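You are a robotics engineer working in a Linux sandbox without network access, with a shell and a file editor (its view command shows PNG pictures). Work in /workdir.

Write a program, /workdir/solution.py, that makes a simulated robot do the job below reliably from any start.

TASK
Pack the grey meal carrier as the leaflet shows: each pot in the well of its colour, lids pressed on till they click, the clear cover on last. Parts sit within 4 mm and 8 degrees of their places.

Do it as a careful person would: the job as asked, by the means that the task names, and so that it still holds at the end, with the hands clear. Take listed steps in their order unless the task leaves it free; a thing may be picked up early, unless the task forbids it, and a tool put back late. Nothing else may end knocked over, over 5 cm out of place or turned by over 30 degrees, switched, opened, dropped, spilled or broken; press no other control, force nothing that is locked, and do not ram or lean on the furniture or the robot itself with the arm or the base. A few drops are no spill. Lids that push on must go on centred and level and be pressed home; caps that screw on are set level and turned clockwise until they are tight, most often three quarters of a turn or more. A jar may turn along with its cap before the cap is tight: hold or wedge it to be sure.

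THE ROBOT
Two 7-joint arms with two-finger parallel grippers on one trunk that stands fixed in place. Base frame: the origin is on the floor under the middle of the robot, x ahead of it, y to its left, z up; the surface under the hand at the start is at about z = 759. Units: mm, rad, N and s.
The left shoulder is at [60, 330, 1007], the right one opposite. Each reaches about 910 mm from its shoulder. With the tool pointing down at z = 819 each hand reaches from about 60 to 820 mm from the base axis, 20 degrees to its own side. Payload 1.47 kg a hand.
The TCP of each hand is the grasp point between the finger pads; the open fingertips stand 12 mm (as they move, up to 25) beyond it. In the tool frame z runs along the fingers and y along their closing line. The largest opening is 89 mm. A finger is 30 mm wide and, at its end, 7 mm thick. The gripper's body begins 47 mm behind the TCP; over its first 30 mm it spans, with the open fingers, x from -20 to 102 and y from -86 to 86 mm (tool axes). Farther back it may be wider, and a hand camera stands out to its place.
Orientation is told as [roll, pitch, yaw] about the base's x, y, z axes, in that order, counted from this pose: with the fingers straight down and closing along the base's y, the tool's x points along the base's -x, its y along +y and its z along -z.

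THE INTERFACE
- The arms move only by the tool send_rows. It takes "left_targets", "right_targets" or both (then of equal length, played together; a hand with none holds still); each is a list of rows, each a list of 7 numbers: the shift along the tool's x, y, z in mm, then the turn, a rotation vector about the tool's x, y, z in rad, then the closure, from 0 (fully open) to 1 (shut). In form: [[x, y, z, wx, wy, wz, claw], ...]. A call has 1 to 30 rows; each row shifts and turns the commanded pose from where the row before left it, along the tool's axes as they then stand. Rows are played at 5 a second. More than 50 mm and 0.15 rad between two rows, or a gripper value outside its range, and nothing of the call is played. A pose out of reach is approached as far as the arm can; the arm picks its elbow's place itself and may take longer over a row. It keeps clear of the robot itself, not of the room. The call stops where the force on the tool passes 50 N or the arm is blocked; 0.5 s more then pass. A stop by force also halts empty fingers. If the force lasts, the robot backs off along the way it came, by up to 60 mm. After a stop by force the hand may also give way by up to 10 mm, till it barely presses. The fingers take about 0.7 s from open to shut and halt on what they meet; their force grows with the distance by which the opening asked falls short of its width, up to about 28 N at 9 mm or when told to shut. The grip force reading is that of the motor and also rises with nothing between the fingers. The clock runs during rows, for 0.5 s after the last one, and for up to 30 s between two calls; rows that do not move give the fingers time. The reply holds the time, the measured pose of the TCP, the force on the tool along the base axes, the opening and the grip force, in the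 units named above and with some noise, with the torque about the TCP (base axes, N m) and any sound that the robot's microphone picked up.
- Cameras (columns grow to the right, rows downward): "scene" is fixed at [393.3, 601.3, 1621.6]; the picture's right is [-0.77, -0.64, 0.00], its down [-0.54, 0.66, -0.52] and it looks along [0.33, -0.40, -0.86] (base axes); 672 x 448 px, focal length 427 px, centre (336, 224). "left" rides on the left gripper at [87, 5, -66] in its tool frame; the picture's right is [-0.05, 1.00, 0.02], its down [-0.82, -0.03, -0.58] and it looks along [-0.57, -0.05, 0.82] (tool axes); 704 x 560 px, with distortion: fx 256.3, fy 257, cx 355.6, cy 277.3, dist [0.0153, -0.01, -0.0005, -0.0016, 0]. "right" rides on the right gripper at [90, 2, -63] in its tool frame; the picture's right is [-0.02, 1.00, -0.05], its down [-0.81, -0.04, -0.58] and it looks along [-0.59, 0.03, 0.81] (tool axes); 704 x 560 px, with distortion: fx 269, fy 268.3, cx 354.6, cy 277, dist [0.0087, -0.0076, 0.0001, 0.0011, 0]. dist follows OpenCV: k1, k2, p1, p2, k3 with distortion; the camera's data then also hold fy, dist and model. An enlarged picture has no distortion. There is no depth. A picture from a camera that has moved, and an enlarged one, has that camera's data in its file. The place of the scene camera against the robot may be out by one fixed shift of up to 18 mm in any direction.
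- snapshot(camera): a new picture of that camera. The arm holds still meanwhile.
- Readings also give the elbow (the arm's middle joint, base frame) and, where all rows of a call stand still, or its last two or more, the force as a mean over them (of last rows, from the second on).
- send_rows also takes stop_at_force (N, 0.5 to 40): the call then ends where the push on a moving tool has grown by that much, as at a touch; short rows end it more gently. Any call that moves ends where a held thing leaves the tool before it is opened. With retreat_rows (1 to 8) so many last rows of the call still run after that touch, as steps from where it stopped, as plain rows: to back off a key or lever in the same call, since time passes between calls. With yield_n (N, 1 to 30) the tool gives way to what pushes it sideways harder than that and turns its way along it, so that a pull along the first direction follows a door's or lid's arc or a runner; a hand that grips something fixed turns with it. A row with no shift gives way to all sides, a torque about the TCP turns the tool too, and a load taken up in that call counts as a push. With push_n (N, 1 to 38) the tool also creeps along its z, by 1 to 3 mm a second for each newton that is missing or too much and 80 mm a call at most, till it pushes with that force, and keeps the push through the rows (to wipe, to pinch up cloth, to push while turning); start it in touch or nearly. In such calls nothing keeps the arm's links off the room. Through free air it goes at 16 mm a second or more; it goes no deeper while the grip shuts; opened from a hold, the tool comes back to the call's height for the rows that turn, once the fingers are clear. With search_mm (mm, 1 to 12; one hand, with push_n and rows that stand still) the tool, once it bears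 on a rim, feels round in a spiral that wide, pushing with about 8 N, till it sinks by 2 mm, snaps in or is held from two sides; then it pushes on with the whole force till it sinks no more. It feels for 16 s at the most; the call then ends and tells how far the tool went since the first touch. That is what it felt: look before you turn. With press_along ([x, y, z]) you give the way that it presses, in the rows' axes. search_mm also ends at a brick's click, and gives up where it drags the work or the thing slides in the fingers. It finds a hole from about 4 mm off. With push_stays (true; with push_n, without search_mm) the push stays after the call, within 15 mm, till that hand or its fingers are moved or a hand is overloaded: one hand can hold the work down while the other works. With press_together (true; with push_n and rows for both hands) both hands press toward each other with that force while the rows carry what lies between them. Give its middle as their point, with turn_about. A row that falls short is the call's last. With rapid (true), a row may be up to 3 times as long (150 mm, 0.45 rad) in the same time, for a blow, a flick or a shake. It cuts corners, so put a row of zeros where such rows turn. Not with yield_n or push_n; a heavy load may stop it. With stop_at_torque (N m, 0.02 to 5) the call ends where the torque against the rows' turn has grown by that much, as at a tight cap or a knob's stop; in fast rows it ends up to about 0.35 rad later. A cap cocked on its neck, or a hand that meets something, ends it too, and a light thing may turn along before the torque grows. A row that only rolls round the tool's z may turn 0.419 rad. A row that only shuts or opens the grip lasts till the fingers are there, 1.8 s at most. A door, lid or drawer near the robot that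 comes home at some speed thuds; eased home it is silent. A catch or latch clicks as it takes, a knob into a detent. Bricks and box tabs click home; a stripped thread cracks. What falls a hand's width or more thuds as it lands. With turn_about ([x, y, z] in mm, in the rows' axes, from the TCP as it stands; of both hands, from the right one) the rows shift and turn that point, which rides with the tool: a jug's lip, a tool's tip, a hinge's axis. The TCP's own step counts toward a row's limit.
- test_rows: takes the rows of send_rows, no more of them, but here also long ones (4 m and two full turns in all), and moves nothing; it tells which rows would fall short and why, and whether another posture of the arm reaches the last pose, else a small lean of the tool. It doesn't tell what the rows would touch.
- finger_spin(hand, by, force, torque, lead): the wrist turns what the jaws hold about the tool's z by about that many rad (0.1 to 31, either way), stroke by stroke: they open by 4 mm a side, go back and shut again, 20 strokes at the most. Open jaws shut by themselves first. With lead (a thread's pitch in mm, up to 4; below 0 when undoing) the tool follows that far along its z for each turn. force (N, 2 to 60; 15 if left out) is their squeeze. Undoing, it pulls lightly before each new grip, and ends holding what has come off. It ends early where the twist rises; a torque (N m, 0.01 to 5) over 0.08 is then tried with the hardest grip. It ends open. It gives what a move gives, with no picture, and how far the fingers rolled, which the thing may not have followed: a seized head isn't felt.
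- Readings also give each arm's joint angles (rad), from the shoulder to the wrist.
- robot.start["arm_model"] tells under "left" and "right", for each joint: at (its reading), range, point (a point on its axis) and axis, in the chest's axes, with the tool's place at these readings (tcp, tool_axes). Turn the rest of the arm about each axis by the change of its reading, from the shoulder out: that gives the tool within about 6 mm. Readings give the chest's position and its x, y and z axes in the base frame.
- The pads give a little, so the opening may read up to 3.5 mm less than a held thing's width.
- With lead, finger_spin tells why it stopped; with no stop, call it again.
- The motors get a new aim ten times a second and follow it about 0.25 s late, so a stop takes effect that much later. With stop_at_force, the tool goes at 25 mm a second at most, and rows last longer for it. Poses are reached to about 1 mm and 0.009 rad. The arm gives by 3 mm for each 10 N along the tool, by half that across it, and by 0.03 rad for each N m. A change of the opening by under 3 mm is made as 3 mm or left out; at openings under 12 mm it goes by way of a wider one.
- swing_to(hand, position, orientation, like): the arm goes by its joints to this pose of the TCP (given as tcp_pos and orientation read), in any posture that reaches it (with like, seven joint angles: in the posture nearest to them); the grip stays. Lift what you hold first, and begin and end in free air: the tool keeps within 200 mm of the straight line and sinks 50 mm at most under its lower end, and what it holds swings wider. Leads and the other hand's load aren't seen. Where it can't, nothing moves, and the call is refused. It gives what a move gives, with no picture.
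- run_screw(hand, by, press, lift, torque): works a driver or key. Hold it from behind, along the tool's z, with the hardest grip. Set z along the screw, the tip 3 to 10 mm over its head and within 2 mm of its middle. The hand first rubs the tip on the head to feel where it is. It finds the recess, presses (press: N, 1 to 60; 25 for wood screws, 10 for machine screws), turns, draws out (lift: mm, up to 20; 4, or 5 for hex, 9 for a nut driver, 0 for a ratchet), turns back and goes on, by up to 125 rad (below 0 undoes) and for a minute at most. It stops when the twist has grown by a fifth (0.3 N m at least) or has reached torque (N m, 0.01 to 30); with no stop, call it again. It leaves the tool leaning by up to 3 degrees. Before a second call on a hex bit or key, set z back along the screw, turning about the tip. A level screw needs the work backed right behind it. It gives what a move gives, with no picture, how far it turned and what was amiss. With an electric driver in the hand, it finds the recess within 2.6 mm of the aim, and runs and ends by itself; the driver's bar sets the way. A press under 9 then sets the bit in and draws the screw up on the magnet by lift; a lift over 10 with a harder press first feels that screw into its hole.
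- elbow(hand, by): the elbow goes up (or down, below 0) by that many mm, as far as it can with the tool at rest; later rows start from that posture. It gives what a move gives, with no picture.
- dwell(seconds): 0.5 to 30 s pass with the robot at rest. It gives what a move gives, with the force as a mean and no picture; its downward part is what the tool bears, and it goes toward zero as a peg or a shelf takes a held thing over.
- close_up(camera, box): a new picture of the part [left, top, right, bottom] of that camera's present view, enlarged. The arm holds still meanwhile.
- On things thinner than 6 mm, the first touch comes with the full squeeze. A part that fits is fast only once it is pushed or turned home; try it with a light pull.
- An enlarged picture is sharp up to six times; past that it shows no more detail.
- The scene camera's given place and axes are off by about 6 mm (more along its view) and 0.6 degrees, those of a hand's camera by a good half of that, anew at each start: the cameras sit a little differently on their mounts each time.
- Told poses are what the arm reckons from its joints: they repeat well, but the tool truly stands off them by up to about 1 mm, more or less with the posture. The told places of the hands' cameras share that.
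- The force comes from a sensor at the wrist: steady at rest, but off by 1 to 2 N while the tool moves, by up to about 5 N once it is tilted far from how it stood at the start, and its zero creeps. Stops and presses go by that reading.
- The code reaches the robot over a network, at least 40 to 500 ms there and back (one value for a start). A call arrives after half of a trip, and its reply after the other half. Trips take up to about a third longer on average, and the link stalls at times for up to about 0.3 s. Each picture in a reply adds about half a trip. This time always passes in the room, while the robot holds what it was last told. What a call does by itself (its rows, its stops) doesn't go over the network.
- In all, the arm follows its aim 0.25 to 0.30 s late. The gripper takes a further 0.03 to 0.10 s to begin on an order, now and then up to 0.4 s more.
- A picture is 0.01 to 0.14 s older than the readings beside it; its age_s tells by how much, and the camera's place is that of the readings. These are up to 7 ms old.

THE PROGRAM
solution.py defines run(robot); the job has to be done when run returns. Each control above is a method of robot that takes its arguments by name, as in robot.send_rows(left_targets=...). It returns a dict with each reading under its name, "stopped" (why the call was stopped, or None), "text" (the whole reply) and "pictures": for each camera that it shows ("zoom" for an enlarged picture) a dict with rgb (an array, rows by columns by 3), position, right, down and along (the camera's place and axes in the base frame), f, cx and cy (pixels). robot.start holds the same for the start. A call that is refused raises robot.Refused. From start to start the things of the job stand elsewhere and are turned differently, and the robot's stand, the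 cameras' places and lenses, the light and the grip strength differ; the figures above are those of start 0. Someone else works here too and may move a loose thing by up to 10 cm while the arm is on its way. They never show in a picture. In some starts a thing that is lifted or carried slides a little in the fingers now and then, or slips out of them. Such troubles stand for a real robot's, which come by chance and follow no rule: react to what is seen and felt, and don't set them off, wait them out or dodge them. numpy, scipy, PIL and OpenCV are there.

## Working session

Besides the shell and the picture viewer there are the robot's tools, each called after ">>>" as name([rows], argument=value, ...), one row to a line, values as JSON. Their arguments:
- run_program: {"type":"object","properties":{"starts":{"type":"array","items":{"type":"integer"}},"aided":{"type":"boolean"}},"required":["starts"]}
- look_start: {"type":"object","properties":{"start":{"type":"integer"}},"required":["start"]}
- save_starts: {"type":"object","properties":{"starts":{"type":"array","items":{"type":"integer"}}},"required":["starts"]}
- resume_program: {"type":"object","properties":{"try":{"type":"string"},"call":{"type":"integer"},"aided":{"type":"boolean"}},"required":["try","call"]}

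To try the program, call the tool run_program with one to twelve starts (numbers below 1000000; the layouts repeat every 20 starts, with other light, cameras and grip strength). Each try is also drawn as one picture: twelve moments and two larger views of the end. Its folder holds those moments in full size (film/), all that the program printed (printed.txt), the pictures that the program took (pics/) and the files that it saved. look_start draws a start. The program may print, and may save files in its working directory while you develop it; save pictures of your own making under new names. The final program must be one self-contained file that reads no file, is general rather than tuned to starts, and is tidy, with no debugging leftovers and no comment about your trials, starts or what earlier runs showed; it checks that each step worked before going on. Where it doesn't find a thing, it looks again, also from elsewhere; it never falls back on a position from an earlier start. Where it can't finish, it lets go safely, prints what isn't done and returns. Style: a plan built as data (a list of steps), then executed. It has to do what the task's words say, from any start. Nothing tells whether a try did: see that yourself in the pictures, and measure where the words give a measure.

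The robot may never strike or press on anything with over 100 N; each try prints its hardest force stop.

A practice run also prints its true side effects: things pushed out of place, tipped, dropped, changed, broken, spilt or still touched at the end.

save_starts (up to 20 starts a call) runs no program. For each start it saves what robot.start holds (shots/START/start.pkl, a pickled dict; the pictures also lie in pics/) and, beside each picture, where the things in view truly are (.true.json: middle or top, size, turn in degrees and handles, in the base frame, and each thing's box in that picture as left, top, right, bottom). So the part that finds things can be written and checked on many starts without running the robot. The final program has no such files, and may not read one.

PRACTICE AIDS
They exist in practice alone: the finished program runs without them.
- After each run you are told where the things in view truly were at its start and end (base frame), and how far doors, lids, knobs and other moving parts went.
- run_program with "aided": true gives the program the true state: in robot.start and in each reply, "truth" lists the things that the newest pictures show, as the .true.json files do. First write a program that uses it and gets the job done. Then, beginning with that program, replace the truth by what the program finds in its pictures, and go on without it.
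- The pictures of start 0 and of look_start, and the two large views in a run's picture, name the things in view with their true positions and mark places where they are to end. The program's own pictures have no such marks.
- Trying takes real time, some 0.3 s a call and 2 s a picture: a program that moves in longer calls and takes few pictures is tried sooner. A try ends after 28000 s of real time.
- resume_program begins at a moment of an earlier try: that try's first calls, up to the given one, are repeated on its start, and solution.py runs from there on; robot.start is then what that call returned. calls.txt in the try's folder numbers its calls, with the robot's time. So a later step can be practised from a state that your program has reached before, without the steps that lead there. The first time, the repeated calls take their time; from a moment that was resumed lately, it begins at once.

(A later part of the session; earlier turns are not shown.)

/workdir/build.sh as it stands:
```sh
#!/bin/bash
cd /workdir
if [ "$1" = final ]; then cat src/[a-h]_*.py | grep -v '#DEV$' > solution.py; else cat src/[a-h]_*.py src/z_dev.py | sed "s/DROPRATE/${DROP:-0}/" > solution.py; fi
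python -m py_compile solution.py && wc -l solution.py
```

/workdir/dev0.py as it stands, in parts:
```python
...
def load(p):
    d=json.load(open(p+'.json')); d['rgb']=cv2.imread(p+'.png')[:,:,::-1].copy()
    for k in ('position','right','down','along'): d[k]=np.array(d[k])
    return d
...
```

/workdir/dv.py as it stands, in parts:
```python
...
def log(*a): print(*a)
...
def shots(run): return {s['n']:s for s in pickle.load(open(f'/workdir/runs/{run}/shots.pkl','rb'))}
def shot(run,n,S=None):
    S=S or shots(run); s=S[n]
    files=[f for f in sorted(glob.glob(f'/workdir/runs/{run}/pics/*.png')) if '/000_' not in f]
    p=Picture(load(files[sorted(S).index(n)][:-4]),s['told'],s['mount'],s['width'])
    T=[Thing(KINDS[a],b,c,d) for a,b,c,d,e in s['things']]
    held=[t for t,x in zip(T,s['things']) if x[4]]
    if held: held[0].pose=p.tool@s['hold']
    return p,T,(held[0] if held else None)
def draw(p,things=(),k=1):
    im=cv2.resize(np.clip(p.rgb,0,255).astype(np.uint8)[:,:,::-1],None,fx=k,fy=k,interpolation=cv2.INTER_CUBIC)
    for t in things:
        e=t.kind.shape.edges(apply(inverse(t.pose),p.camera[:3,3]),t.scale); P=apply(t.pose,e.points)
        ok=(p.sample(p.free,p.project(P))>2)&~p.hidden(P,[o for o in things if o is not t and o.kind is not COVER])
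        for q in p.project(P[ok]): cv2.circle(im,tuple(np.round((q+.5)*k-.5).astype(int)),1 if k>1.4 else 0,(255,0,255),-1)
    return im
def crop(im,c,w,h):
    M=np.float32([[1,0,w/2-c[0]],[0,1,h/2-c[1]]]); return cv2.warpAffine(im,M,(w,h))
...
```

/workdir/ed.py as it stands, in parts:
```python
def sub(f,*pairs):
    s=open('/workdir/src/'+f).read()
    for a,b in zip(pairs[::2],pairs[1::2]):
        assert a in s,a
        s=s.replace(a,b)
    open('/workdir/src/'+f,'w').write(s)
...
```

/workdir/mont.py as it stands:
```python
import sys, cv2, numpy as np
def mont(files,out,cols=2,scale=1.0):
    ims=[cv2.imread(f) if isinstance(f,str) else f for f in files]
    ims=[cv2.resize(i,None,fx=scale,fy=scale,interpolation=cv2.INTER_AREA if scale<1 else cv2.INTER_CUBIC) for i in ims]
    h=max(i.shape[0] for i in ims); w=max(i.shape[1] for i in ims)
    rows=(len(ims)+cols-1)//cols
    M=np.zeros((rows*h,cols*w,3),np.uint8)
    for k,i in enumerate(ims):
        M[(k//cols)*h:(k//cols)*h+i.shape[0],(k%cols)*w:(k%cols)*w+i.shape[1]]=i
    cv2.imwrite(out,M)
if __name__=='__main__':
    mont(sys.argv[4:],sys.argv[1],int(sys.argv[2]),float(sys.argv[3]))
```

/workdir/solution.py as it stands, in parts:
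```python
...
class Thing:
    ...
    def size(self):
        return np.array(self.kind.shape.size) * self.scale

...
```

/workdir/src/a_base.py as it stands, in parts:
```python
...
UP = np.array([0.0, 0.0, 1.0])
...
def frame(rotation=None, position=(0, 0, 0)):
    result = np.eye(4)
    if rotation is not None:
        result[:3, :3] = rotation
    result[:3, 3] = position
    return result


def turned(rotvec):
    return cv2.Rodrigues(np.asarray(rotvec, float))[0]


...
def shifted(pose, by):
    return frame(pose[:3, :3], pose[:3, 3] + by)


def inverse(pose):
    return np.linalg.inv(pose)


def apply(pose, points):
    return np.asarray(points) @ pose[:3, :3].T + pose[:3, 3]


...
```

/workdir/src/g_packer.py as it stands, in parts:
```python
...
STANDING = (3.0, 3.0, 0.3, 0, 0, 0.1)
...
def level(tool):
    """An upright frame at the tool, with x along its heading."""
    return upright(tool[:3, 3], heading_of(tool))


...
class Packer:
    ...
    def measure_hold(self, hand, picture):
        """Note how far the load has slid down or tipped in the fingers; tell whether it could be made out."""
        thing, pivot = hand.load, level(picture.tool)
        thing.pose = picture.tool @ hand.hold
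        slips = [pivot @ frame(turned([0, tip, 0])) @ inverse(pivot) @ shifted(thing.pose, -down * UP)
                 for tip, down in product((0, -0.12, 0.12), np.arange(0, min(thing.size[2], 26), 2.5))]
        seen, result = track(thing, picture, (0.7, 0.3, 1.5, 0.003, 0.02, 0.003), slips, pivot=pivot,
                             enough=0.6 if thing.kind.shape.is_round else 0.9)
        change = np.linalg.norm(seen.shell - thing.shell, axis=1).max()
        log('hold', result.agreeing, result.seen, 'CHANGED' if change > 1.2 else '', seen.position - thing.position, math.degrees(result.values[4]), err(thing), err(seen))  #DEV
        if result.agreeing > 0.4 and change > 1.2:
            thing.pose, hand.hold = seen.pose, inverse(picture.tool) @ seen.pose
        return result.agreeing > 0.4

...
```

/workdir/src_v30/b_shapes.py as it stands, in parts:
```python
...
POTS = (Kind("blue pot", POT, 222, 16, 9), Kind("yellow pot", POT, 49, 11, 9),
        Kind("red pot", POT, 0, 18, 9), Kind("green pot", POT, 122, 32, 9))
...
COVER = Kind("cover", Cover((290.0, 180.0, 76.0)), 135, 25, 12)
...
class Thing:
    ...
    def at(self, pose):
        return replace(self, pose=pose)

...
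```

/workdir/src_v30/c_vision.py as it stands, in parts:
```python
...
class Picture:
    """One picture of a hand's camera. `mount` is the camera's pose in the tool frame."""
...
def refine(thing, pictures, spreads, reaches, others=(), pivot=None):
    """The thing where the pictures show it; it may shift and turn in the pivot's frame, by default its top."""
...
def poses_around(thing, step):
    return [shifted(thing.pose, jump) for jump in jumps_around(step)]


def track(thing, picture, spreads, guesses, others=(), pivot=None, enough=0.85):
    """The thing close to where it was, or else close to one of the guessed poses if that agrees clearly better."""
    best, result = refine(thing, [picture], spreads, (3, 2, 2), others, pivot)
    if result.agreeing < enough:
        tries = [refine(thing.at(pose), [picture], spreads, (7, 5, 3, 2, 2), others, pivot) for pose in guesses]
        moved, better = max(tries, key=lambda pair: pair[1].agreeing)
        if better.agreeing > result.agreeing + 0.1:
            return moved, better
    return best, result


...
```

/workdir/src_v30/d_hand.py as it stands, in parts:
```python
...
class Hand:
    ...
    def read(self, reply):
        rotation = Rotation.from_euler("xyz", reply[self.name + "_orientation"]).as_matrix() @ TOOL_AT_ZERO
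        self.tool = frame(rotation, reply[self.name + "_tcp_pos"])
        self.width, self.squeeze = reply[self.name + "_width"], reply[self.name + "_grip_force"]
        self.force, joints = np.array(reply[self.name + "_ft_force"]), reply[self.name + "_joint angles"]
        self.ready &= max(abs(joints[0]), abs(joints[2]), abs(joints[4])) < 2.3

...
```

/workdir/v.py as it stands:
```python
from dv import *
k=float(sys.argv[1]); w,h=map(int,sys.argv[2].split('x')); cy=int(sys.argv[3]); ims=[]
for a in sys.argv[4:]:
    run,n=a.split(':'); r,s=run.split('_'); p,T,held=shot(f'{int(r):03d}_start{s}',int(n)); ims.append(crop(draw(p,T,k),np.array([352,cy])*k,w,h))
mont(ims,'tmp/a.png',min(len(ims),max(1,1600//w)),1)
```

```bash
cd /workdir && export OMP_NUM_THREADS=1; sed -n "/===== juice/,/===== cover/p" runs/032_start78/log.txt | grep -E '=====|review|grip|hold|route|carrier|seat|JAM|inspect' | cut -c1-160; cat > t33.py <<'EOF'
from dv import *
ims=[]
for s,n,name,(a,b,c) in ((78,108,'yellow pot',(176,181,183)),(79,128,'blue pot',(178,182,184))):
    run=f'032_start{s}'; S=shots(run); p,T,_=shot(run,n,S); t=next(x for x in T if x.kind.name==name)
    P=[Picture(load(f'runs/031_start{s}/pics/{k}_right'),S[n]['told'],S[n]['mount'],w) for k,w in ((a,88.7),(b,49.3),(c,49.3))]
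    seen,r=track(t,P[0],STANDING,poses_around(t,5.0)); print('review',r.agreeing,seen.position); t.pose=seen.pose
    pv=level(P[1].tool); g=[shifted(t.pose,al*pv[:3,0]) for al in (-8,-5,-2,0,2,5,8)]
    s0,r0=refine(t,[P[1]],(1.5,1,.4,.003,.003,.02),(3,2,2),(),pv); print('grip0',r0.agreeing,s0.position-t.position)
    seen,r=track(t,P[1],(1.5,1,.4,.003,.003,.02),g,pivot=pv); print('grip',r.agreeing,r.seen,seen.position-t.position)
    if r.agreeing>.75: t.pose=seen.pose
    ims.append(crop(draw(P[1],[t],3),np.array([365,365])*3,520,520))
    hold=inverse(P[1].tool)@t.pose; t.pose=P[2].tool@hold; pv=level(P[2].tool); sp=(0.7,0.3,1.5,0.003,0.02,0.003)
    b0,r=refine(t,[P[2]],sp,(3,2,2),(),pv); print('hold',r.agreeing,b0.position-t.position)
    ims.append(crop(draw(P[2],[t],3),np.array([365,365])*3,520,520)); H=[]
    for tip,down in product((0,-.12,.12),np.arange(0,26,2.5)):
        q,r=refine(t.at(pv@frame(turned([0,tip,0]))@inverse(pv)@shifted(t.pose,-down*UP)),[P[2]],sp,(7,5,3,2,2),(),pv); H.append((round(r.agreeing,2),tip,down,q))
    print(np.array([h[0] for h in H]).reshape(3,-1)); ims.append(crop(draw(P[2],[max(H,key=lambda h:h[0])[3]],3),np.array([365,365])*3,520,520))
mont(ims,'tmp/a.png',3,1)
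EOF
python t33.py
```

```text
===== juice into the carrier
route juice [('left', 15, 24)] [array([740.,  11.])]
#237 review juice 1.00 69.75 [-1.2 -0.2 0.1] <-0.9 0.1 0.6 y-0.2 t0>
#241 grip 34.70 18.20 0.99 37.96 [-0.1 -0.4 0.1] <-0.9 -0.2 0.7 y-0.5 t0>
#243 hold 1.00 37.82  [0.0 -0.2 0.1] -0.12 <-1.0 -0.1 0.1 y-0.5 t0> <-0.9 -0.2 0.2 y-0.5 t0>
#246 hold 0.98 37.83  [0.3 0.0 0.1] -0.20 <-0.1 -0.5 -0.1 y-0.3 t0> <0.1 -0.5 0.0 y-0.3 t0>
carrier 0.93 96.19 [-0.2 -0.7 -0.2] -0.06 <-1.0 -0.3 0.0 y0.6 t0>
seat 0.14 [0.3 0.2 0.1] [-0.2 0.1 0.2]
#251 carrier 0.99 100.07 [-0.4 0.4 0.0] 0.20 <-1.4 0.1 0.1 y0.8 t0>
inspect 1.00 50.83 [-0.2 -0.5 0.1] [-0.0 -0.0 0.4] <-0.8 0.2 0.2 y-0.1 t0>
===== oatcakes into the carrier
route oatcakes [('right', 50, 89), ('right', 5, 4)] [array([555.,  35.]), array([670.,  15.])]
#254 review oatcakes 0.97 71.67 [-0.4 -0.7 0.0] <-0.2 -0.8 -0.6 y0.6 t0>
#258 grip 26.90 15.40 0.91 35.52 [0.3 0.5 -0.2] <1.2 -0.3 -0.8 y-0.5 t0>
#260 hold 1.00 35.50 CHANGED [-0.3 -0.5 1.9] 0.12 <0.9 0.2 -0.4 y-0.5 t0> <0.6 -0.2 1.5 y-0.5 t0>
#263 hold 1.00 35.50  [-0.0 -0.0 0.1] 0.00 <0.0 -0.8 0.8 y-0.2 t0> <0.0 -0.8 0.9 y-0.2 t0>
route oatcakes [('right', 5, 4)] [array([670.,  15.])]
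#270 review oatcakes 0.99 67.71 [-1.9 0.8 0.1] <0.1 -0.2 -0.1 y0.1 t0>
#274 grip 26.90 14.90 0.61 42.31 [-0.9 -0.4 0.0] <-0.8 -0.6 -0.1 y0.2 t0>
#276 hold 0.92 42.53 CHANGED [1.0 0.9 1.4] -0.88 <0.1 0.1 -0.1 y0.1 t0> <0.8 0.7 1.3 y0.1 t0>
#279 hold 0.96 42.62  [0.4 0.1 0.3] -0.27 <-0.2 0.7 1.7 y-0.0 t0> <0.1 0.8 1.9 y-0.0 t0>
carrier 0.64 56.09 [0.1 4.4 0.0] 0.43 <-1.4 4.5 0.1 y1.2 t0>
seat 26.87 [0.3 0.3 26.9] [-0.4 0.0 0.8]
JAM
#299 hold 0.98 42.64  [0.4 0.1 0.4] -0.29 <0.0 0.1 1.5 y-0.0 t1> <0.3 0.2 1.9 y-0.0 t1>
carrier 0.69 60.55 [0.4 -2.2 -0.0] -0.34 <-0.9 2.3 0.1 y0.8 t0>
seat 26.48 [-0.4 0.4 26.5] [-0.5 0.2 1.0]
#320 carrier 0.84 60.94 [0.2 0.0 0.0] 0.14 <-0.7 2.3 0.1 y1.0 t0>
inspect 0.95 46.71 [0.4 -1.2 0.1] [-0.0 -0.0 -0.0] <-1.8 0.7 0.6 y0.8 t0>
===== cover onto the carrier
review 0.9384951569214763 [ 864.06 -246.27  766.22]
grip0 0.5719411365644864 [ 0.43 -0.62  0.15]
grip 0.7732727625904869 38.21868094909027 [ 0.14 -0.72  0.14]
hold 0.8542972069249349 [ 0.01 -0.01  0.84]
[[0.85 0.81 0.71 0.78 0.68 0.48 0.59 0.4  0.45 0.34 0.35]
 [0.56 0.74 0.68 0.63 0.54 0.37 0.46 0.45 0.34 0.17 0.19]
 [0.95 0.9  0.98 0.93 0.76 0.84 0.95 0.89 0.51 0.49 0.36]]
review 0.9225340866539414 [ 874.8  -201.44  754.2 ]
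grip0 0.7382771706372206 [ 0.25  0.53 -0.03]
grip 0.7382771706372206 38.02783047936723 [ 0.25  0.53 -0.03]
hold 0.6208865858464874 [ 0.29  0.2  -0.29]
[[0.62 0.72 0.52 0.48 0.72 0.58 0.52 0.5  0.5  0.32 0.3 ]
 [0.59 0.27 0.69 0.61 0.56 0.56 0.47 0.24 0.25 0.24 0.2 ]
 [0.54 0.51 0.56 0.65 0.52 0.56 0.68 0.49 0.42 0.47 0.52]]
```

View /workdir/tmp/a.png

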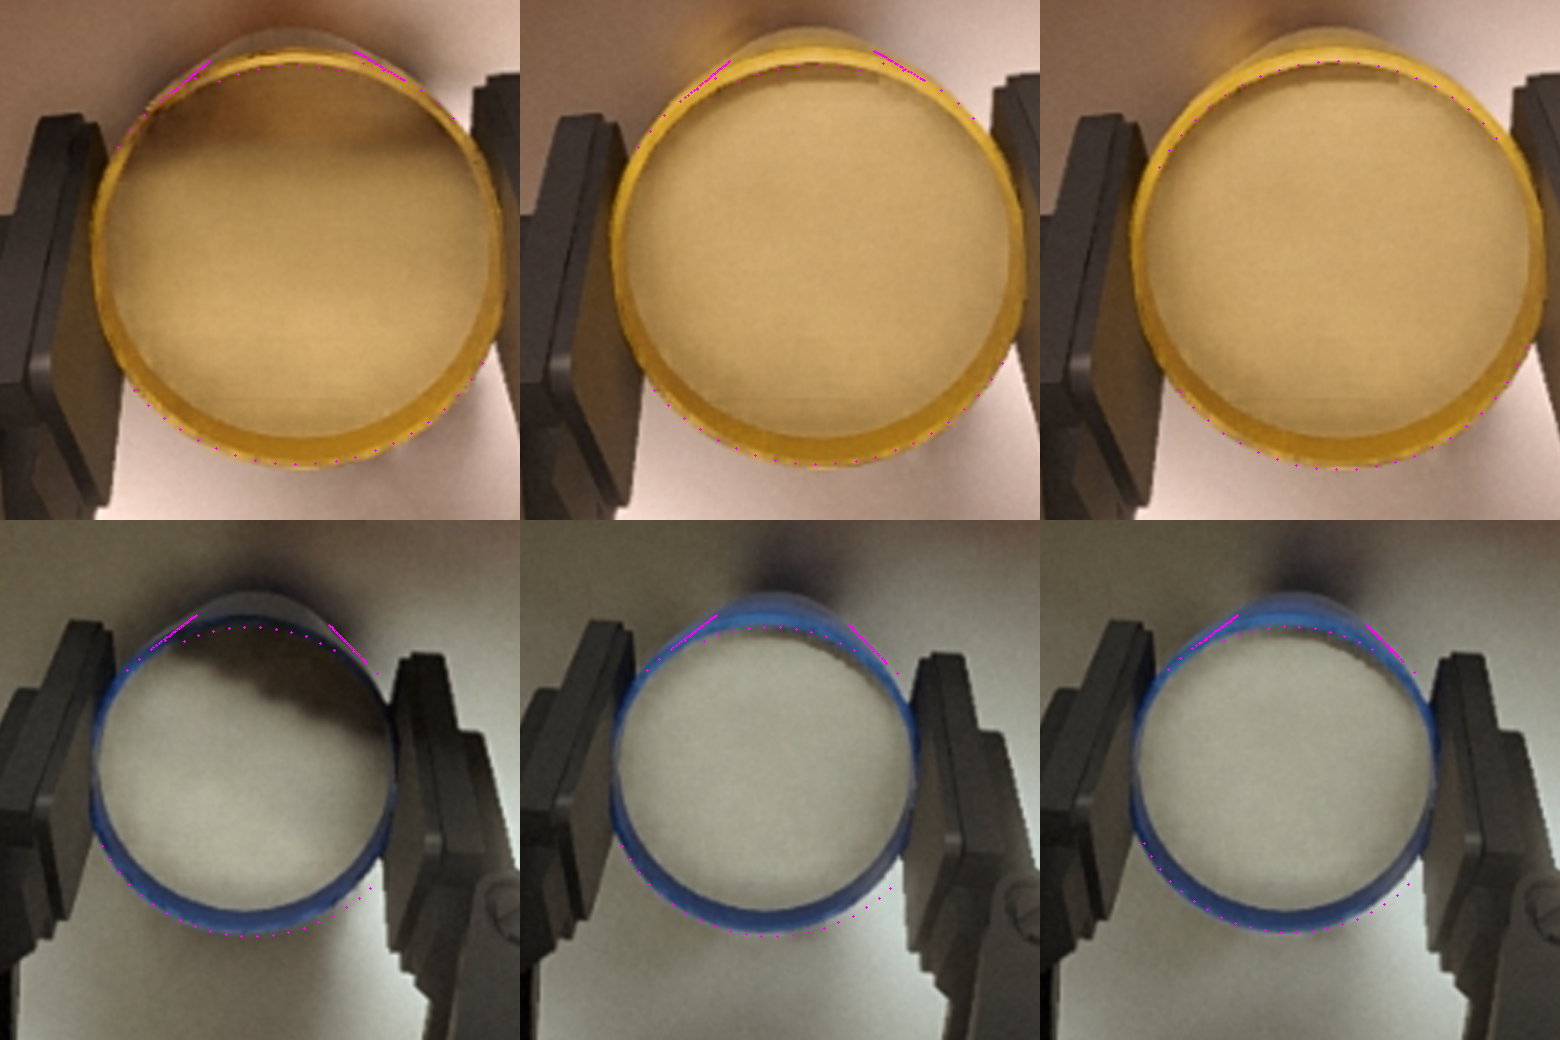

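```bash
cd /workdir && export OMP_NUM_THREADS=1 && cat > t34.py <<'EOF'
from dv import *
import re
NAMES={'cold pack':'cold pack','juice':'apple juice brick','oatcakes':'oatcake packet','lid':'portion lid','cover':'carrier cover','carrier':'meal carrier'}
def err(t,truth):
    c=apply(t.pose,t.size*UP/2); L=[x for x in (truth or []) if x['name']==NAMES.get(t.kind.name,'portion pot')]
    if not L: return None
    x=min(L,key=lambda x:np.linalg.norm(c-x['centre'])); return c-x['centre']
A=[];C=[]
for d in sorted(sum((glob.glob(f'runs/{p}_*') for p in sys.argv[1:]),[])):
    run=d[5:]; S=shots(run); txt=open(d+'/log.txt').read()
    for n,a in re.findall(r'#(\d+) hold ([\d.]+)',txt):
        n=int(n); p,T,t=shot(run,n,S)
        if t is None or err(t,S[n]['truth']) is None: continue
        row=[t.kind in POTS]
        for lat in (0.3,0.7):
            b,r=refine(t,[p],(0.7,lat,1.5,0.003,0.02,0.003),(3,2,2),(),level(p.tool)); row+=[r.agreeing,np.linalg.norm(err(b,S[n]['truth'])[:2])]
        A.append(row)
    for n,a,x,y in re.findall(r'#(\d+) (?:hold[^\n]*\n)?carrier ([\d.]+) [\d.]+ \[(\S+) (\S+)',txt):
        if float(a)>0.7 and math.hypot(float(x),float(y))<2: continue
        n=int(n); p,T,t=shot(run,n,S); c=T[0]; O=[o for o in T[1:] if o.kind is not COVER]; tr=S[n]['truth']
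        if err(c,tr) is None: continue
        b,r=refine(c,[p],(2,2,.4,0,0,.02),(3,2,2),O); s,q=track(c,p,(2,2,.4,0,0,.02),poses_around(c,4.),O)
        if q.agreeing!=r.agreeing: print(run[:3]+run[9:],n,S[n]['hand'],t and t.kind.name,'was',err(c,tr)[:2],'base %.2f'%r.agreeing,err(b,tr)[:2],'jump %.2f s%.0f'%(q.agreeing,q.seen),err(s,tr)[:2])
A=np.array(A)
for k in (0,1): B=A[A[:,0]==k,1:]; print(k,len(B),B.mean(0),np.percentile(B,5,axis=0),np.percentile(B,95,axis=0))
EOF
time timeout 570 python t34.py 021 026 027 029 032; python v.py 1.8 800x620 290 32_78:279 32_78:320
```

```text
02147 219 left cover was [0.54 2.56] base 0.59 [0.26 0.21] jump 0.71 s62 [0.83 0.11]
02654 418 left cover was [-4.36 -0.56] base 0.41 [-5.59  1.1 ] jump 0.72 s72 [0.32 0.08]
02756 114 left None was [-68.67  16.21] base 0.12 [-70.8   15.02] jump 0.25 s514 [-79.48  13.65]
03278 279 right oatcakes was [-1.4   0.09] base 0.28 [-1.77 -0.38] jump 0.64 s56 [-1.35  4.53]
0 333 [0.95 0.8  0.95 0.8 ] [0.82 0.16 0.84 0.15] [1.   1.69 1.   1.69]
1 209 [0.91 0.81 0.92 0.81] [0.75 0.2  0.8  0.19] [0.99 1.9  1.   1.84]
real	1m39.277s
user	1m36.988s
sys	0m0.838s
```

View /workdir/tmp/a.png

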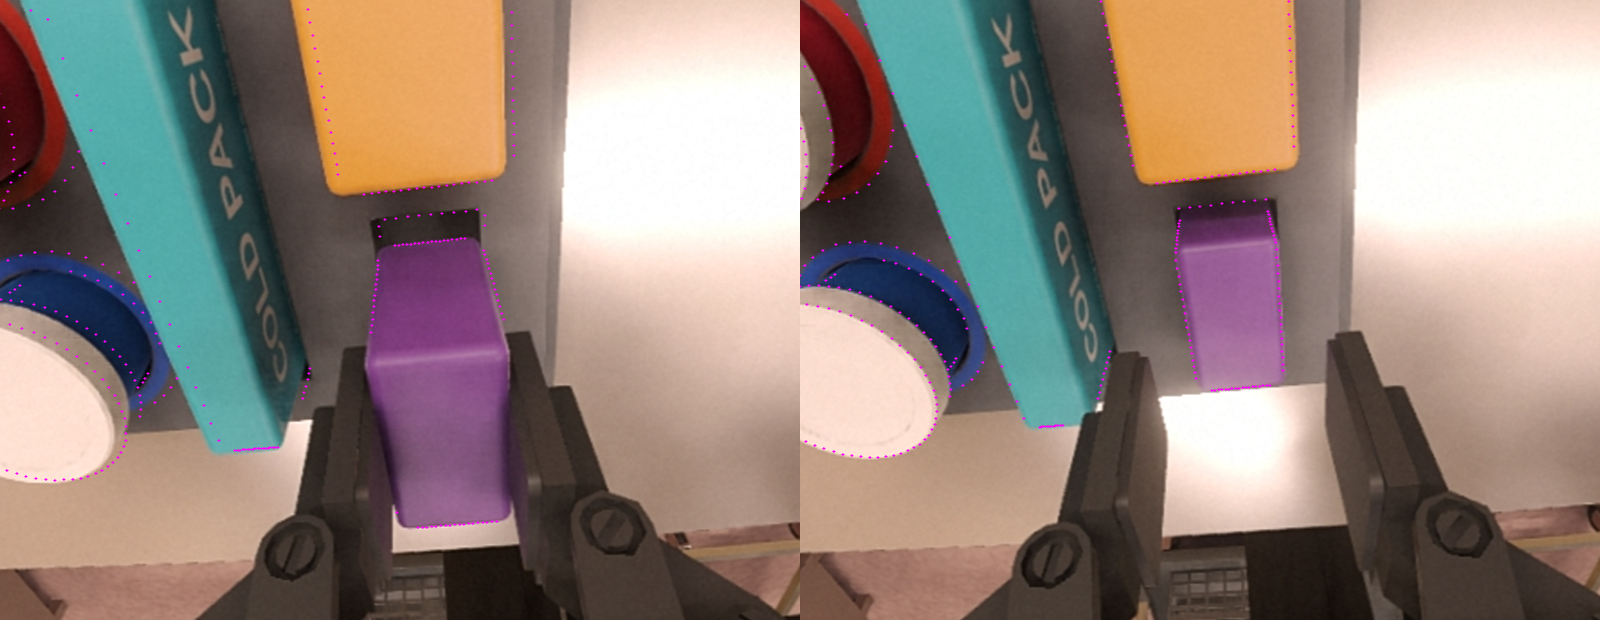

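```bash
cd /workdir && export OMP_NUM_THREADS=1 && python - <<'EOF'
from ed import *
sub('g_packer.py','''        slips = [pivot @ frame(turned([0, tip, 0])) @ inverse(pivot) @ shifted(thing.pose, -down * UP)
                 for tip, down in product((0, -0.12, 0.12), np.arange(0, min(thing.size[2], 26), 2.5))]
        seen, result = track(thing, picture, (0.7, 0.3, 1.5, 0.003, 0.02, 0.003), slips, pivot=pivot,
                             enough=0.6 if thing.kind.shape.is_round else 0.9)
''','''        enough = 0.6 if thing.kind.shape.is_round else 0.9
        for tips in ((0,), (0, -0.12, 0.12)):
            slips = [pivot @ frame(turned([0, tip, 0])) @ inverse(pivot) @ shifted(thing.pose, -down * UP)
                     for tip, down in product(tips, np.arange(0, min(thing.size[2], 26), 2.5))]
            seen, result = track(thing, picture, (0.7, 0.7, 1.5, 0.003, 0.02, 0.003), slips, (), pivot, enough)
            if result.agreeing >= enough:
                break
''')
sub('c_vision.py','''        moved, better = max(tries, key=lambda pair: pair[1].agreeing)
''','''        moved, better = max(tries, key=lambda pair: pair[1].agreeing - math.dist(pair[0].middle, thing.middle) / 150)
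''')
EOF
cat > t35.py <<'EOF'
from dv import *
import re
def log(*a): pass
def err(t): return ''
NAMES={'cold pack':'cold pack','juice':'apple juice brick','oatcakes':'oatcake packet','lid':'portion lid','cover':'carrier cover','carrier':'meal carrier'}
def e(t,truth):
    c=t.middle; L=[x for x in (truth or []) if x['name']==NAMES.get(t.kind.name,'portion pot')]
    return min((np.linalg.norm(c-x['centre']) for x in L),default=None)
E=[]
for d in sorted(sum((glob.glob(f'runs/{p}_*') for p in sys.argv[1:]),[])):
    run=d[5:]; S=shots(run); txt=open(d+'/log.txt').read()
    for n,a in re.findall(r'#(\d+) hold ([\d.]+)',txt):
        n=int(n); p,T,t=shot(run,n,S)
        if t is None or e(t,S[n]['truth']) is None: continue
        h=types.SimpleNamespace(load=t,hold=S[n]['hold']); ok=Packer.measure_hold(None,h,p); E.append(e(t,S[n]['truth']))
        if E[-1]>3 or not ok: print(run,n,t.kind.name,ok,round(E[-1],1))
print(len(E),np.mean(E),np.max(E))
EOF
timeout 570 python t35.py 021 026 027 029 032; ./build.sh final; awk 'length>120' solution.py; python unused.py | tail -1; grep -c DEV solution.py
```

```text
1866 solution.py
undefined set()
0Traceback (most recent call last):
  File "/workdir/t35.py", line 15, in <module>
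    h=types.SimpleNamespace(load=t,hold=S[n]['hold']); ok=Packer.measure_hold(None,h,p); E.append(e(t,S[n]['truth']))
                                                          ~~~~~~~~~~~~~~~~~~~^^^^^^^^^^
  File "<string>", line 1616, in measure_hold
NameError: name 'err' is not defined
```

```bash
cd /workdir && export OMP_NUM_THREADS=1 && sed -i "s/^E=\[\]/import dv; dv.err=err; dv.log=log; E=[]/" t35.py && timeout 570 python t35.py 021 026 027 029 032
```

```text
021_start45 78 red pot True 3.2
021_start45 167 lid True 3.0
021_start45 232 oatcakes True 3.6
026_start54 376 cover True 3.6
029_start64 115 yellow pot True 7.5
542 1.1331468567247764 7.474532341114896
```

```bash
cd /workdir && ./build.sh final && cp solution.py final_v31.py && cp -r src src_v31 && md5sum solution.py && grep -nE 'truth|pickle|open\(|DEV|start [0-9]' solution.py; grep -n '#' solution.py
```

```text
1866 solution.py
2d8d55e6edf4c4680cacb6da7eb77401  solution.py
28:# ---------------------------------------------------------------- frames
98:# ---------------------------------------------------------------- the arms
155:# ---------------------------------------------------------------- shapes
156:# A body's frame lies at the middle of its foot. Sizes are those of the largest set; one scale fits them all.
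449:# ---------------------------------------------------------------- pictures
541:# ---------------------------------------------------------------- fitting shapes to edges
683:# ---------------------------------------------------------------- searching the worktop
767:# ---------------------------------------------------------------- things that have fallen over
832:# ---------------------------------------------------------------- the hands
835:GIVE, SPLAY = 0.7, 0.18  # mm for each newton that an outstretched arm gives upward and outward
983:# ---------------------------------------------------------------- choosing grips
986:BITES = {28.0: 0.0, 17.0: 10.0, 9.0: 30.0}  # with their costs
1120:    grip: np.ndarray            # the tool's pose in the thing's frame
1123:    start: np.ndarray = None    # the stance in which the thing is taken
1124:    finish: np.ndarray = None   # the stance in which it is set down
1283:# ---------------------------------------------------------------- the job
1339:    # ------------------------------------------------------------ getting about
1411:    # ------------------------------------------------------------ finding things
1607:    # ------------------------------------------------------------ taking and carrying
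1743:    # ------------------------------------------------------------ the steps
```

>>> run_program(starts=[100,101,102,103,104,105,106,107,108,109], aided=false)

```text
start 100: the program ran to its end; ended at 598 s after 281 calls; force stops 0; side effects: none; picture: runs/033_start100/film.png
truly, at the start (base frame, mm): meal carrier middle [675.0, 195.0, 778.0], turned -95.0 degrees; portion pot middle [520.0, 53.0, 787.0], turned -73.0 degrees; portion pot middle [852.0, -131.0, 787.0], turned -115.0 degrees; portion pot middle [855.0, -14.0, 787.0], turned -73.0 degrees; portion pot middle [714.0, -42.0, 787.0], turned -102.0 degrees; cold pack middle [546.0, 278.0, 790.0], turned -5.0 degrees; apple juice brick middle [537.0, 156.0, 792.0], turned 19.0 degrees; oatcake packet middle [711.0, -140.0, 785.0], turned -134.0 degrees; carrier cover middle [654.0, 478.0, 796.0], turned -10.0 degrees; portion lid middle [551.0, -64.0, 764.0], turned -103.0 degrees; portion lid middle [519.0, -152.0, 764.0], turned -74.0 degrees; portion lid middle [662.0, 6.0, 764.0], turned -93.0 degrees; portion lid middle [621.0, -141.0, 764.0], turned -97.0 degrees
truly, at the end (base frame, mm): meal carrier middle [676.0, 195.0, 778.0], turned -95.0 degrees; portion pot middle [725.0, 288.0, 798.0], turned -79.0 degrees; portion pot middle [718.0, 209.0, 798.0], turned -104.0 degrees; portion pot middle [646.0, 297.0, 798.0], turned 27.0 degrees; portion pot middle [638.0, 216.0, 798.0], turned -138.0 degrees; cold pack middle [672.0, 150.0, 801.0], turned 85.0 degrees; apple juice brick middle [703.0, 90.0, 803.0], turned -95.0 degrees; oatcake packet middle [629.0, 98.0, 796.0], turned -95.0 degrees; carrier cover middle [676.0, 196.0, 826.0], turned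 -95.0 degrees; portion lid middle [638.0, 216.0, 825.0], turned -62.0 degrees; portion lid middle [725.0, 288.0, 825.0], turned -39.0 degrees; portion lid middle [646.0, 297.0, 825.0], turned -22.0 degrees; portion lid middle [718.0, 209.0, 825.0], turned -14.0 degrees

start 101: the program ran to its end; ended at 498 s after 276 calls; force stops 0; side effects: none; picture: runs/033_start101/film.png
truly, at the start (base frame, mm): meal carrier middle [713.0, 114.0, 776.0], turned -96.0 degrees; portion pot middle [526.0, 12.0, 785.0], turned -91.0 degrees; portion pot middle [534.0, 86.0, 785.0], turned -107.0 degrees; portion pot middle [694.0, -148.0, 785.0], turned -91.0 degrees; portion pot middle [692.0, -256.0, 785.0], turned -94.0 degrees; cold pack middle [585.0, 197.0, 788.0], turned 3.0 degrees; apple juice brick middle [913.0, -164.0, 790.0], turned 58.0 degrees; oatcake packet middle [863.0, -104.0, 783.0], turned -137.0 degrees; carrier cover middle [699.0, 380.0, 795.0], turned -10.0 degrees; portion lid middle [573.0, -74.0, 762.0], turned -65.0 degrees; portion lid middle [547.0, -229.0, 762.0], turned -119.0 degrees; portion lid middle [664.0, -83.0, 762.0], turned -76.0 degrees; portion lid middle [625.0, -208.0, 762.0], turned -110.0 degrees
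truly, at the end (base frame, mm): meal carrier middle [713.0, 114.0, 776.0], turned -96.0 degrees; portion pot middle [763.0, 207.0, 797.0], turned -37.0 degrees; portion pot middle [754.0, 127.0, 797.0], turned -126.0 degrees; portion pot middle [684.0, 216.0, 797.0], turned -112.0 degrees; portion pot middle [676.0, 135.0, 797.0], turned -42.0 degrees; cold pack middle [710.0, 67.0, 800.0], turned 84.0 degrees; apple juice brick middle [739.0, 8.0, 802.0], turned 84.0 degrees; oatcake packet middle [668.0, 14.0, 795.0], turned -96.0 degrees; carrier cover middle [714.0, 114.0, 825.0], turned -96.0 degrees; portion lid middle [754.0, 127.0, 823.0], turned -86.0 degrees; portion lid middle [763.0, 207.0, 823.0], turned -109.0 degrees; portion lid middle [684.0, 216.0, 823.0], turned 12.0 degrees; portion lid middle [676.0, 135.0, 823.0], turned -86.0 degrees

start 102: the program ran to its end; ended at 439 s after 247 calls; force stops 0; side effects: none; picture: runs/033_start102/film.png
truly, at the start (base frame, mm): meal carrier middle [700.0, 137.0, 773.0], turned -82.0 degrees; portion pot middle [521.0, 18.0, 782.0], turned -93.0 degrees; portion pot middle [881.0, -142.0, 782.0], turned -116.0 degrees; portion pot middle [849.0, -213.0, 782.0], turned -81.0 degrees; portion pot middle [711.0, -85.0, 782.0], turned -60.0 degrees; cold pack middle [554.0, 228.0, 785.0], turned 12.0 degrees; apple juice brick middle [565.0, 107.0, 787.0], turned 19.0 degrees; oatcake packet middle [717.0, -231.0, 780.0], turned -109.0 degrees; carrier cover middle [719.0, 406.0, 792.0], turned -6.0 degrees; portion lid middle [534.0, -58.0, 760.0], turned -108.0 degrees; portion lid middle [514.0, -212.0, 760.0], turned -74.0 degrees; portion lid middle [612.0, -67.0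, 760.0], turned -121.0 degrees; portion lid middle [639.0, -192.0, 760.0], turned -65.0 degrees
truly, at the end (base frame, mm): meal carrier middle [701.0, 137.0, 773.0], turned -82.0 degrees; portion pot middle [729.0, 240.0, 794.0], turned -71.0 degrees; portion pot middle [739.0, 161.0, 794.0], turned -93.0 degrees; portion pot middle [649.0, 228.0, 794.0], turned -58.0 degrees; portion pot middle [659.0, 149.0, 794.0], turned -86.0 degrees; cold pack middle [708.0, 91.0, 797.0], turned 98.0 degrees; apple juice brick middle [750.0, 40.0, 799.0], turned 98.0 degrees; oatcake packet middle [679.0, 31.0, 792.0], turned -83.0 degrees; carrier cover middle [700.0, 137.0, 822.0], turned -83.0 degrees; portion lid middle [659.0, 149.0, 821.0], turned -99.0 degrees; portion lid middle [729.0, 240.0, 820.0], turned -23.0 degrees; portion lid middle [649.0, 228.0, 820.0], turned -98.0 degrees; portion lid middle [739.0, 161.0, 820.0], turned -52.0 degrees

start 103: the program ran to its end; ended at 579 s after 314 calls; force stops 0; side effects: none; picture: runs/033_start103/film.png
truly, at the start (base frame, mm): meal carrier middle [694.0, 196.0, 782.0], turned -91.0 degrees; portion pot middle [717.0, -51.0, 790.0], turned -92.0 degrees; portion pot middle [835.0, -141.0, 790.0], turned -117.0 degrees; portion pot middle [837.0, -49.0, 790.0], turned -104.0 degrees; portion pot middle [684.0, -146.0, 790.0], turned -104.0 degrees; cold pack middle [526.0, 262.0, 793.0], turned 28.0 degrees; apple juice brick middle [562.0, 138.0, 795.0], turned -16.0 degrees; oatcake packet middle [505.0, 56.0, 788.0], turned 14.0 degrees; carrier cover middle [658.0, 471.0, 800.0], turned -8.0 degrees; portion lid middle [553.0, -9.0, 768.0], turned -94.0 degrees; portion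 lid middle [526.0, -106.0, 768.0], turned -100.0 degrees; portion lid middle [634.0, -40.0, 768.0], turned -98.0 degrees; portion lid middle [622.0, -116.0, 768.0], turned -83.0 degrees
truly, at the end (base frame, mm): meal carrier middle [695.0, 196.0, 782.0], turned -91.0 degrees; portion pot middle [737.0, 290.0, 802.0], turned -72.0 degrees; portion pot middle [734.0, 211.0, 802.0], turned -103.0 degrees; portion pot middle [660.0, 291.0, 802.0], turned -91.0 degrees; portion pot middle [657.0, 214.0, 802.0], turned -115.0 degrees; cold pack middle [695.0, 152.0, 805.0], turned 88.0 degrees; apple juice brick middle [727.0, 97.0, 807.0], turned -91.0 degrees; oatcake packet middle [659.0, 97.0, 800.0], turned 89.0 degrees; carrier cover middle [696.0, 195.0, 829.0], turned -91.0 degrees; portion lid middle [737.0, 290.0, 827.0], turned -111.0 degrees; portion lid middle [657.0, 214.0, 827.0], turned -102.0 degrees; portion lid middle [660.0, 291.0, 827.0], turned -124.0 degrees; portion lid middle [734.0, 211.0, 827.0], turned 22.0 degrees
blue pot into its well: the fingers missed the blue pot.

start 104: the program ran to its end; ended at 497 s after 275 calls; force stops 0; side effects: none; picture: runs/033_start104/film.png
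truly, at the start (base frame, mm): meal carrier middle [686.0, 134.0, 777.0], turned -99.0 degrees; portion pot middle [684.0, -239.0, 786.0], turned -98.0 degrees; portion pot middle [518.0, 27.0, 786.0], turned -96.0 degrees; portion pot middle [865.0, -141.0, 786.0], turned -68.0 degrees; portion pot middle [524.0, 128.0, 786.0], turned -113.0 degrees; cold pack middle [572.0, 234.0, 789.0], turned -20.0 degrees; apple juice brick middle [716.0, -65.0, 791.0], turned -39.0 degrees; oatcake packet middle [792.0, -187.0, 784.0], turned -31.0 degrees; carrier cover middle [688.0, 428.0, 795.0], turned -12.0 degrees; portion lid middle [537.0, -99.0, 764.0], turned -107.0 degrees; portion lid middle [523.0, -207.0, 764.0], turned -108.0 degrees; portion lid middle [604.0, -52.0, 764.0], turned -121.0 degrees; portion lid middle [624.0, -171.0, 764.0], turned -107.0 degrees
truly, at the end (base frame, mm): meal carrier middle [687.0, 134.0, 777.0], turned -99.0 degrees; portion pot middle [741.0, 221.0, 797.0], turned -107.0 degrees; portion pot middle [729.0, 146.0, 797.0], turned -133.0 degrees; portion pot middle [664.0, 235.0, 797.0], turned -46.0 degrees; portion pot middle [652.0, 157.0, 797.0], turned -137.0 degrees; cold pack middle [681.0, 90.0, 800.0], turned -99.0 degrees; apple juice brick middle [708.0, 31.0, 802.0], turned -99.0 degrees; oatcake packet middle [639.0, 41.0, 795.0], turned -98.0 degrees; carrier cover middle [687.0, 134.0, 825.0], turned -99.0 degrees; portion lid middle [652.0, 157.0, 823.0], turned -145.0 degrees; portion lid middle [729.0, 146.0, 823.0], turned -69.0 degrees; portion lid middle [741.0, 221.0, 823.0], turned -111.0 degrees; portion lid middle [664.0, 235.0, 823.0], turned -41.0 degrees
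cold pack into the carrier: the cold pack slipped from the fingers.

start 105: the program ran to its end; ended at 479 s after 253 calls; force stops 0; side effects: none; picture: runs/033_start105/film.png
truly, at the start (base frame, mm): meal carrier middle [685.0, 201.0, 785.0], turned -87.0 degrees; portion pot middle [724.0, -16.0, 794.0], turned -98.0 degrees; portion pot middle [526.0, 101.0, 794.0], turned -80.0 degrees; portion pot middle [726.0, -126.0, 794.0], turned -141.0 degrees; portion pot middle [836.0, -14.0, 794.0], turned -123.0 degrees; cold pack middle [512.0, 288.0, 797.0], turned 16.0 degrees; apple juice brick middle [543.0, 185.0, 799.0], turned 2.0 degrees; oatcake packet middle [836.0, -168.0, 792.0], turned -87.0 degrees; carrier cover middle [672.0, 463.0, 804.0], turned -2.0 degrees; portion lid middle [550.0, -10.0, 772.0], turned -104.0 degrees; portion lid middle [532.0, -114.0, 772.0], turned -72.0 degrees; portion lid middle [619.0, -37.0, 772.0], turned -57.0 degrees; portion lid middle [625.0, -129.0, 772.0], turned -78.0 degrees
truly, at the end (base frame, mm): meal carrier middle [687.0, 200.0, 785.0], turned -87.0 degrees; portion pot middle [722.0, 297.0, 806.0], turned -110.0 degrees; portion pot middle [725.0, 219.0, 806.0], turned -108.0 degrees; portion pot middle [643.0, 294.0, 806.0], turned -110.0 degrees; portion pot middle [648.0, 216.0, 806.0], turned -104.0 degrees; cold pack middle [689.0, 155.0, 809.0], turned 93.0 degrees; apple juice brick middle [726.0, 101.0, 811.0], turned -87.0 degrees; oatcake packet middle [655.0, 99.0, 804.0], turned -87.0 degrees; carrier cover middle [686.0, 200.0, 833.0], turned -87.0 degrees; portion lid middle [722.0, 297.0, 831.0], turned -120.0 degrees; portion lid middle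 [725.0, 219.0, 831.0], turned -70.0 degrees; portion lid middle [643.0, 294.0, 831.0], turned -26.0 degrees; portion lid middle [648.0, 216.0, 831.0], turned -32.0 degrees

start 106: the program ran to its end; ended at 469 s after 283 calls; force stops 0; side effects: none; picture: runs/033_start106/film.png
truly, at the start (base frame, mm): meal carrier middle [731.0, 139.0, 779.0], turned -83.0 degrees; portion pot middle [763.0, -182.0, 788.0], turned -87.0 degrees; portion pot middle [856.0, -23.0, 788.0], turned -62.0 degrees; portion pot middle [573.0, 23.0, 788.0], turned -95.0 degrees; portion pot middle [731.0, -114.0, 788.0], turned -114.0 degrees; cold pack middle [592.0, 241.0, 790.0], turned -19.0 degrees; apple juice brick middle [613.0, 94.0, 792.0], turned 2.0 degrees; oatcake packet middle [820.0, -263.0, 786.0], turned -100.0 degrees; carrier cover middle [725.0, 401.0, 797.0], turned -7.0 degrees; portion lid middle [582.0, -133.0, 766.0], turned -119.0 degrees; portion lid middle [553.0, -234.0, 766.0], turned -98.0 degrees; portion lid middle [627.0, -52.0, 766.0], turned -93.0 degrees; portion lid middle [641.0, -199.0, 766.0], turned -103.0 degrees
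truly, at the end (base frame, mm): meal carrier middle [733.0, 139.0, 779.0], turned -83.0 degrees; portion pot middle [760.0, 236.0, 799.0], turned -52.0 degrees; portion pot middle [769.0, 161.0, 799.0], turned -11.0 degrees; portion pot middle [684.0, 227.0, 799.0], turned -53.0 degrees; portion pot middle [693.0, 152.0, 799.0], turned -137.0 degrees; cold pack middle [738.0, 96.0, 802.0], turned -83.0 degrees; apple juice brick middle [778.0, 48.0, 804.0], turned 97.0 degrees; oatcake packet middle [710.0, 40.0, 797.0], turned -83.0 degrees; carrier cover middle [733.0, 140.0, 825.0], turned -83.0 degrees; portion lid middle [693.0, 152.0, 824.0], turned -112.0 degrees; portion lid middle [684.0, 227.0, 824.0], turned -63.0 degrees; portion lid middle [760.0, 236.0, 824.0], turned -41.0 degrees; portion lid middle [769.0, 161.0, 824.0], turned -96.0 degrees

start 107: the program ran to its end; ended at 445 s after 264 calls; force stops 0; side effects: none; picture: runs/033_start107/film.png
truly, at the start (base frame, mm): meal carrier middle [712.0, 171.0, 776.0], turned -109.0 degrees; portion pot middle [870.0, -174.0, 784.0], turned -109.0 degrees; portion pot middle [535.0, 144.0, 784.0], turned -109.0 degrees; portion pot middle [543.0, 7.0, 784.0], turned -78.0 degrees; portion pot middle [866.0, -81.0, 784.0], turned -139.0 degrees; cold pack middle [591.0, 237.0, 787.0], turned -11.0 degrees; apple juice brick middle [715.0, -86.0, 789.0], turned -15.0 degrees; oatcake packet middle [733.0, -237.0, 782.0], turned -41.0 degrees; carrier cover middle [708.0, 457.0, 793.0], turned -7.0 degrees; portion lid middle [560.0, -69.0, 763.0], turned -73.0 degrees; portion lid middle [550.0, -139.0, 763.0], turned -109.0 degrees; portion lid middle [652.0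, -82.0, 763.0], turned -105.0 degrees; portion lid middle [639.0, -166.0, 763.0], turned -81.0 degrees
truly, at the end (base frame, mm): meal carrier middle [713.0, 171.0, 775.0], turned -109.0 degrees; portion pot middle [780.0, 246.0, 795.0], turned -24.0 degrees; portion pot middle [755.0, 175.0, 795.0], turned -55.0 degrees; portion pot middle [709.0, 270.0, 795.0], turned -52.0 degrees; portion pot middle [684.0, 199.0, 795.0], turned -99.0 degrees; cold pack middle [699.0, 130.0, 798.0], turned -109.0 degrees; apple juice brick middle [713.0, 70.0, 800.0], turned 71.0 degrees; oatcake packet middle [649.0, 92.0, 793.0], turned -109.0 degrees; carrier cover middle [713.0, 171.0, 821.0], turned 71.0 degrees; portion lid middle [709.0, 270.0, 820.0], turned -49.0 degrees; portion lid middle [755.0, 175.0, 820.0], turned -69.0 degrees; portion lid middle [780.0, 246.0, 820.0], turned -52.0 degrees; portion lid middle [684.0, 199.0, 820.0], turned -43.0 degrees

start 108: the program ran to its end; ended at 478 s after 272 calls; force stops 0; side effects: none; picture: runs/033_start108/film.png
truly, at the start (base frame, mm): meal carrier middle [665.0, 272.0, 774.0], turned -88.0 degrees; portion pot middle [711.0, -100.0, 782.0], turned -68.0 degrees; portion pot middle [720.0, 29.0, 782.0], turned -73.0 degrees; portion pot middle [518.0, 183.0, 782.0], turned -75.0 degrees; portion pot middle [528.0, 107.0, 782.0], turned -90.0 degrees; cold pack middle [537.0, 330.0, 785.0], turned 8.0 degrees; apple juice brick middle [870.0, -41.0, 787.0], turned 98.0 degrees; oatcake packet middle [842.0, 103.0, 781.0], turned 72.0 degrees; carrier cover middle [593.0, 552.0, 792.0], turned 12.0 degrees; portion lid middle [575.0, 29.0, 761.0], turned -75.0 degrees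; portion lid middle [536.0, -87.0, 761.0], turned -83.0 degrees; portion lid middle [650.0, 25.0, 761.0], turned -83.0 degrees; portion lid middle [643.0, -53.0, 761.0], turned -92.0 degrees
truly, at the end (base frame, mm): meal carrier middle [666.0, 272.0, 774.0], turned -88.0 degrees; portion pot middle [701.0, 368.0, 794.0], turned -36.0 degrees; portion pot middle [704.0, 290.0, 794.0], turned -85.0 degrees; portion pot middle [625.0, 365.0, 794.0], turned -23.0 degrees; portion pot middle [628.0, 287.0, 794.0], turned -118.0 degrees; cold pack middle [669.0, 228.0, 797.0], turned 93.0 degrees; apple juice brick middle [705.0, 174.0, 799.0], turned 93.0 degrees; oatcake packet middle [636.0, 172.0, 792.0], turned 92.0 degrees; carrier cover middle [668.0, 272.0, 821.0], turned -88.0 degrees; portion lid middle [628.0, 287.0, 819.0], turned -78.0 degrees; portion lid middle [625.0, 365.0, 819.0], turned -33.0 degrees; portion lid middle [704.0, 290.0, 819.0], turned -7.0 degrees; portion lid middle [701.0, 368.0, 819.0], turned -30.0 degrees
juice into the carrier: the juice slipped from the fingers.

start 109: the program ran to its end; ended at 460 s after 271 calls; force stops 0; side effects: none; picture: runs/033_start109/film.png
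truly, at the start (base frame, mm): meal carrier middle [707.0, 133.0, 770.0], turned -100.0 degrees; portion pot middle [553.0, -7.0, 779.0], turned -110.0 degrees; portion pot middle [711.0, -92.0, 779.0], turned -100.0 degrees; portion pot middle [689.0, -262.0, 779.0], turned -118.0 degrees; portion pot middle [766.0, -200.0, 779.0], turned -99.0 degrees; cold pack middle [554.0, 197.0, 781.0], turned 14.0 degrees; apple juice brick middle [855.0, -122.0, 783.0], turned 169.0 degrees; oatcake packet middle [571.0, 60.0, 777.0], turned -4.0 degrees; carrier cover middle [716.0, 405.0, 788.0], turned -11.0 degrees; portion lid middle [545.0, -118.0, 757.0], turned -62.0 degrees; portion lid middle [507.0, -225.0, 757.0], turned -95.0 degrees; portion lid middle [622.0, -107.0, 757.0], turned -93.0 degrees; portion lid middle [640.0, -202.0, 757.0], turned -80.0 degrees
truly, at the end (base frame, mm): meal carrier middle [708.0, 133.0, 770.0], turned -100.0 degrees; portion pot middle [761.0, 219.0, 790.0], turned -106.0 degrees; portion pot middle [749.0, 143.0, 790.0], turned -139.0 degrees; portion pot middle [687.0, 231.0, 790.0], turned -68.0 degrees; portion pot middle [674.0, 156.0, 790.0], turned -59.0 degrees; cold pack middle [701.0, 90.0, 793.0], turned 80.0 degrees; apple juice brick middle [725.0, 29.0, 795.0], turned -99.0 degrees; oatcake packet middle [658.0, 41.0, 788.0], turned 80.0 degrees; carrier cover middle [708.0, 133.0, 817.0], turned -100.0 degrees; portion lid middle [687.0, 231.0, 815.0], turned -42.0 degrees; portion lid middle [761.0, 219.0, 815.0], turned -66.0 degrees; portion lid middle [749.0, 143.0, 815.0], turned -118.0 degrees; portion lid middle [674.0, 156.0, 815.0], turned -60.0 degrees
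```

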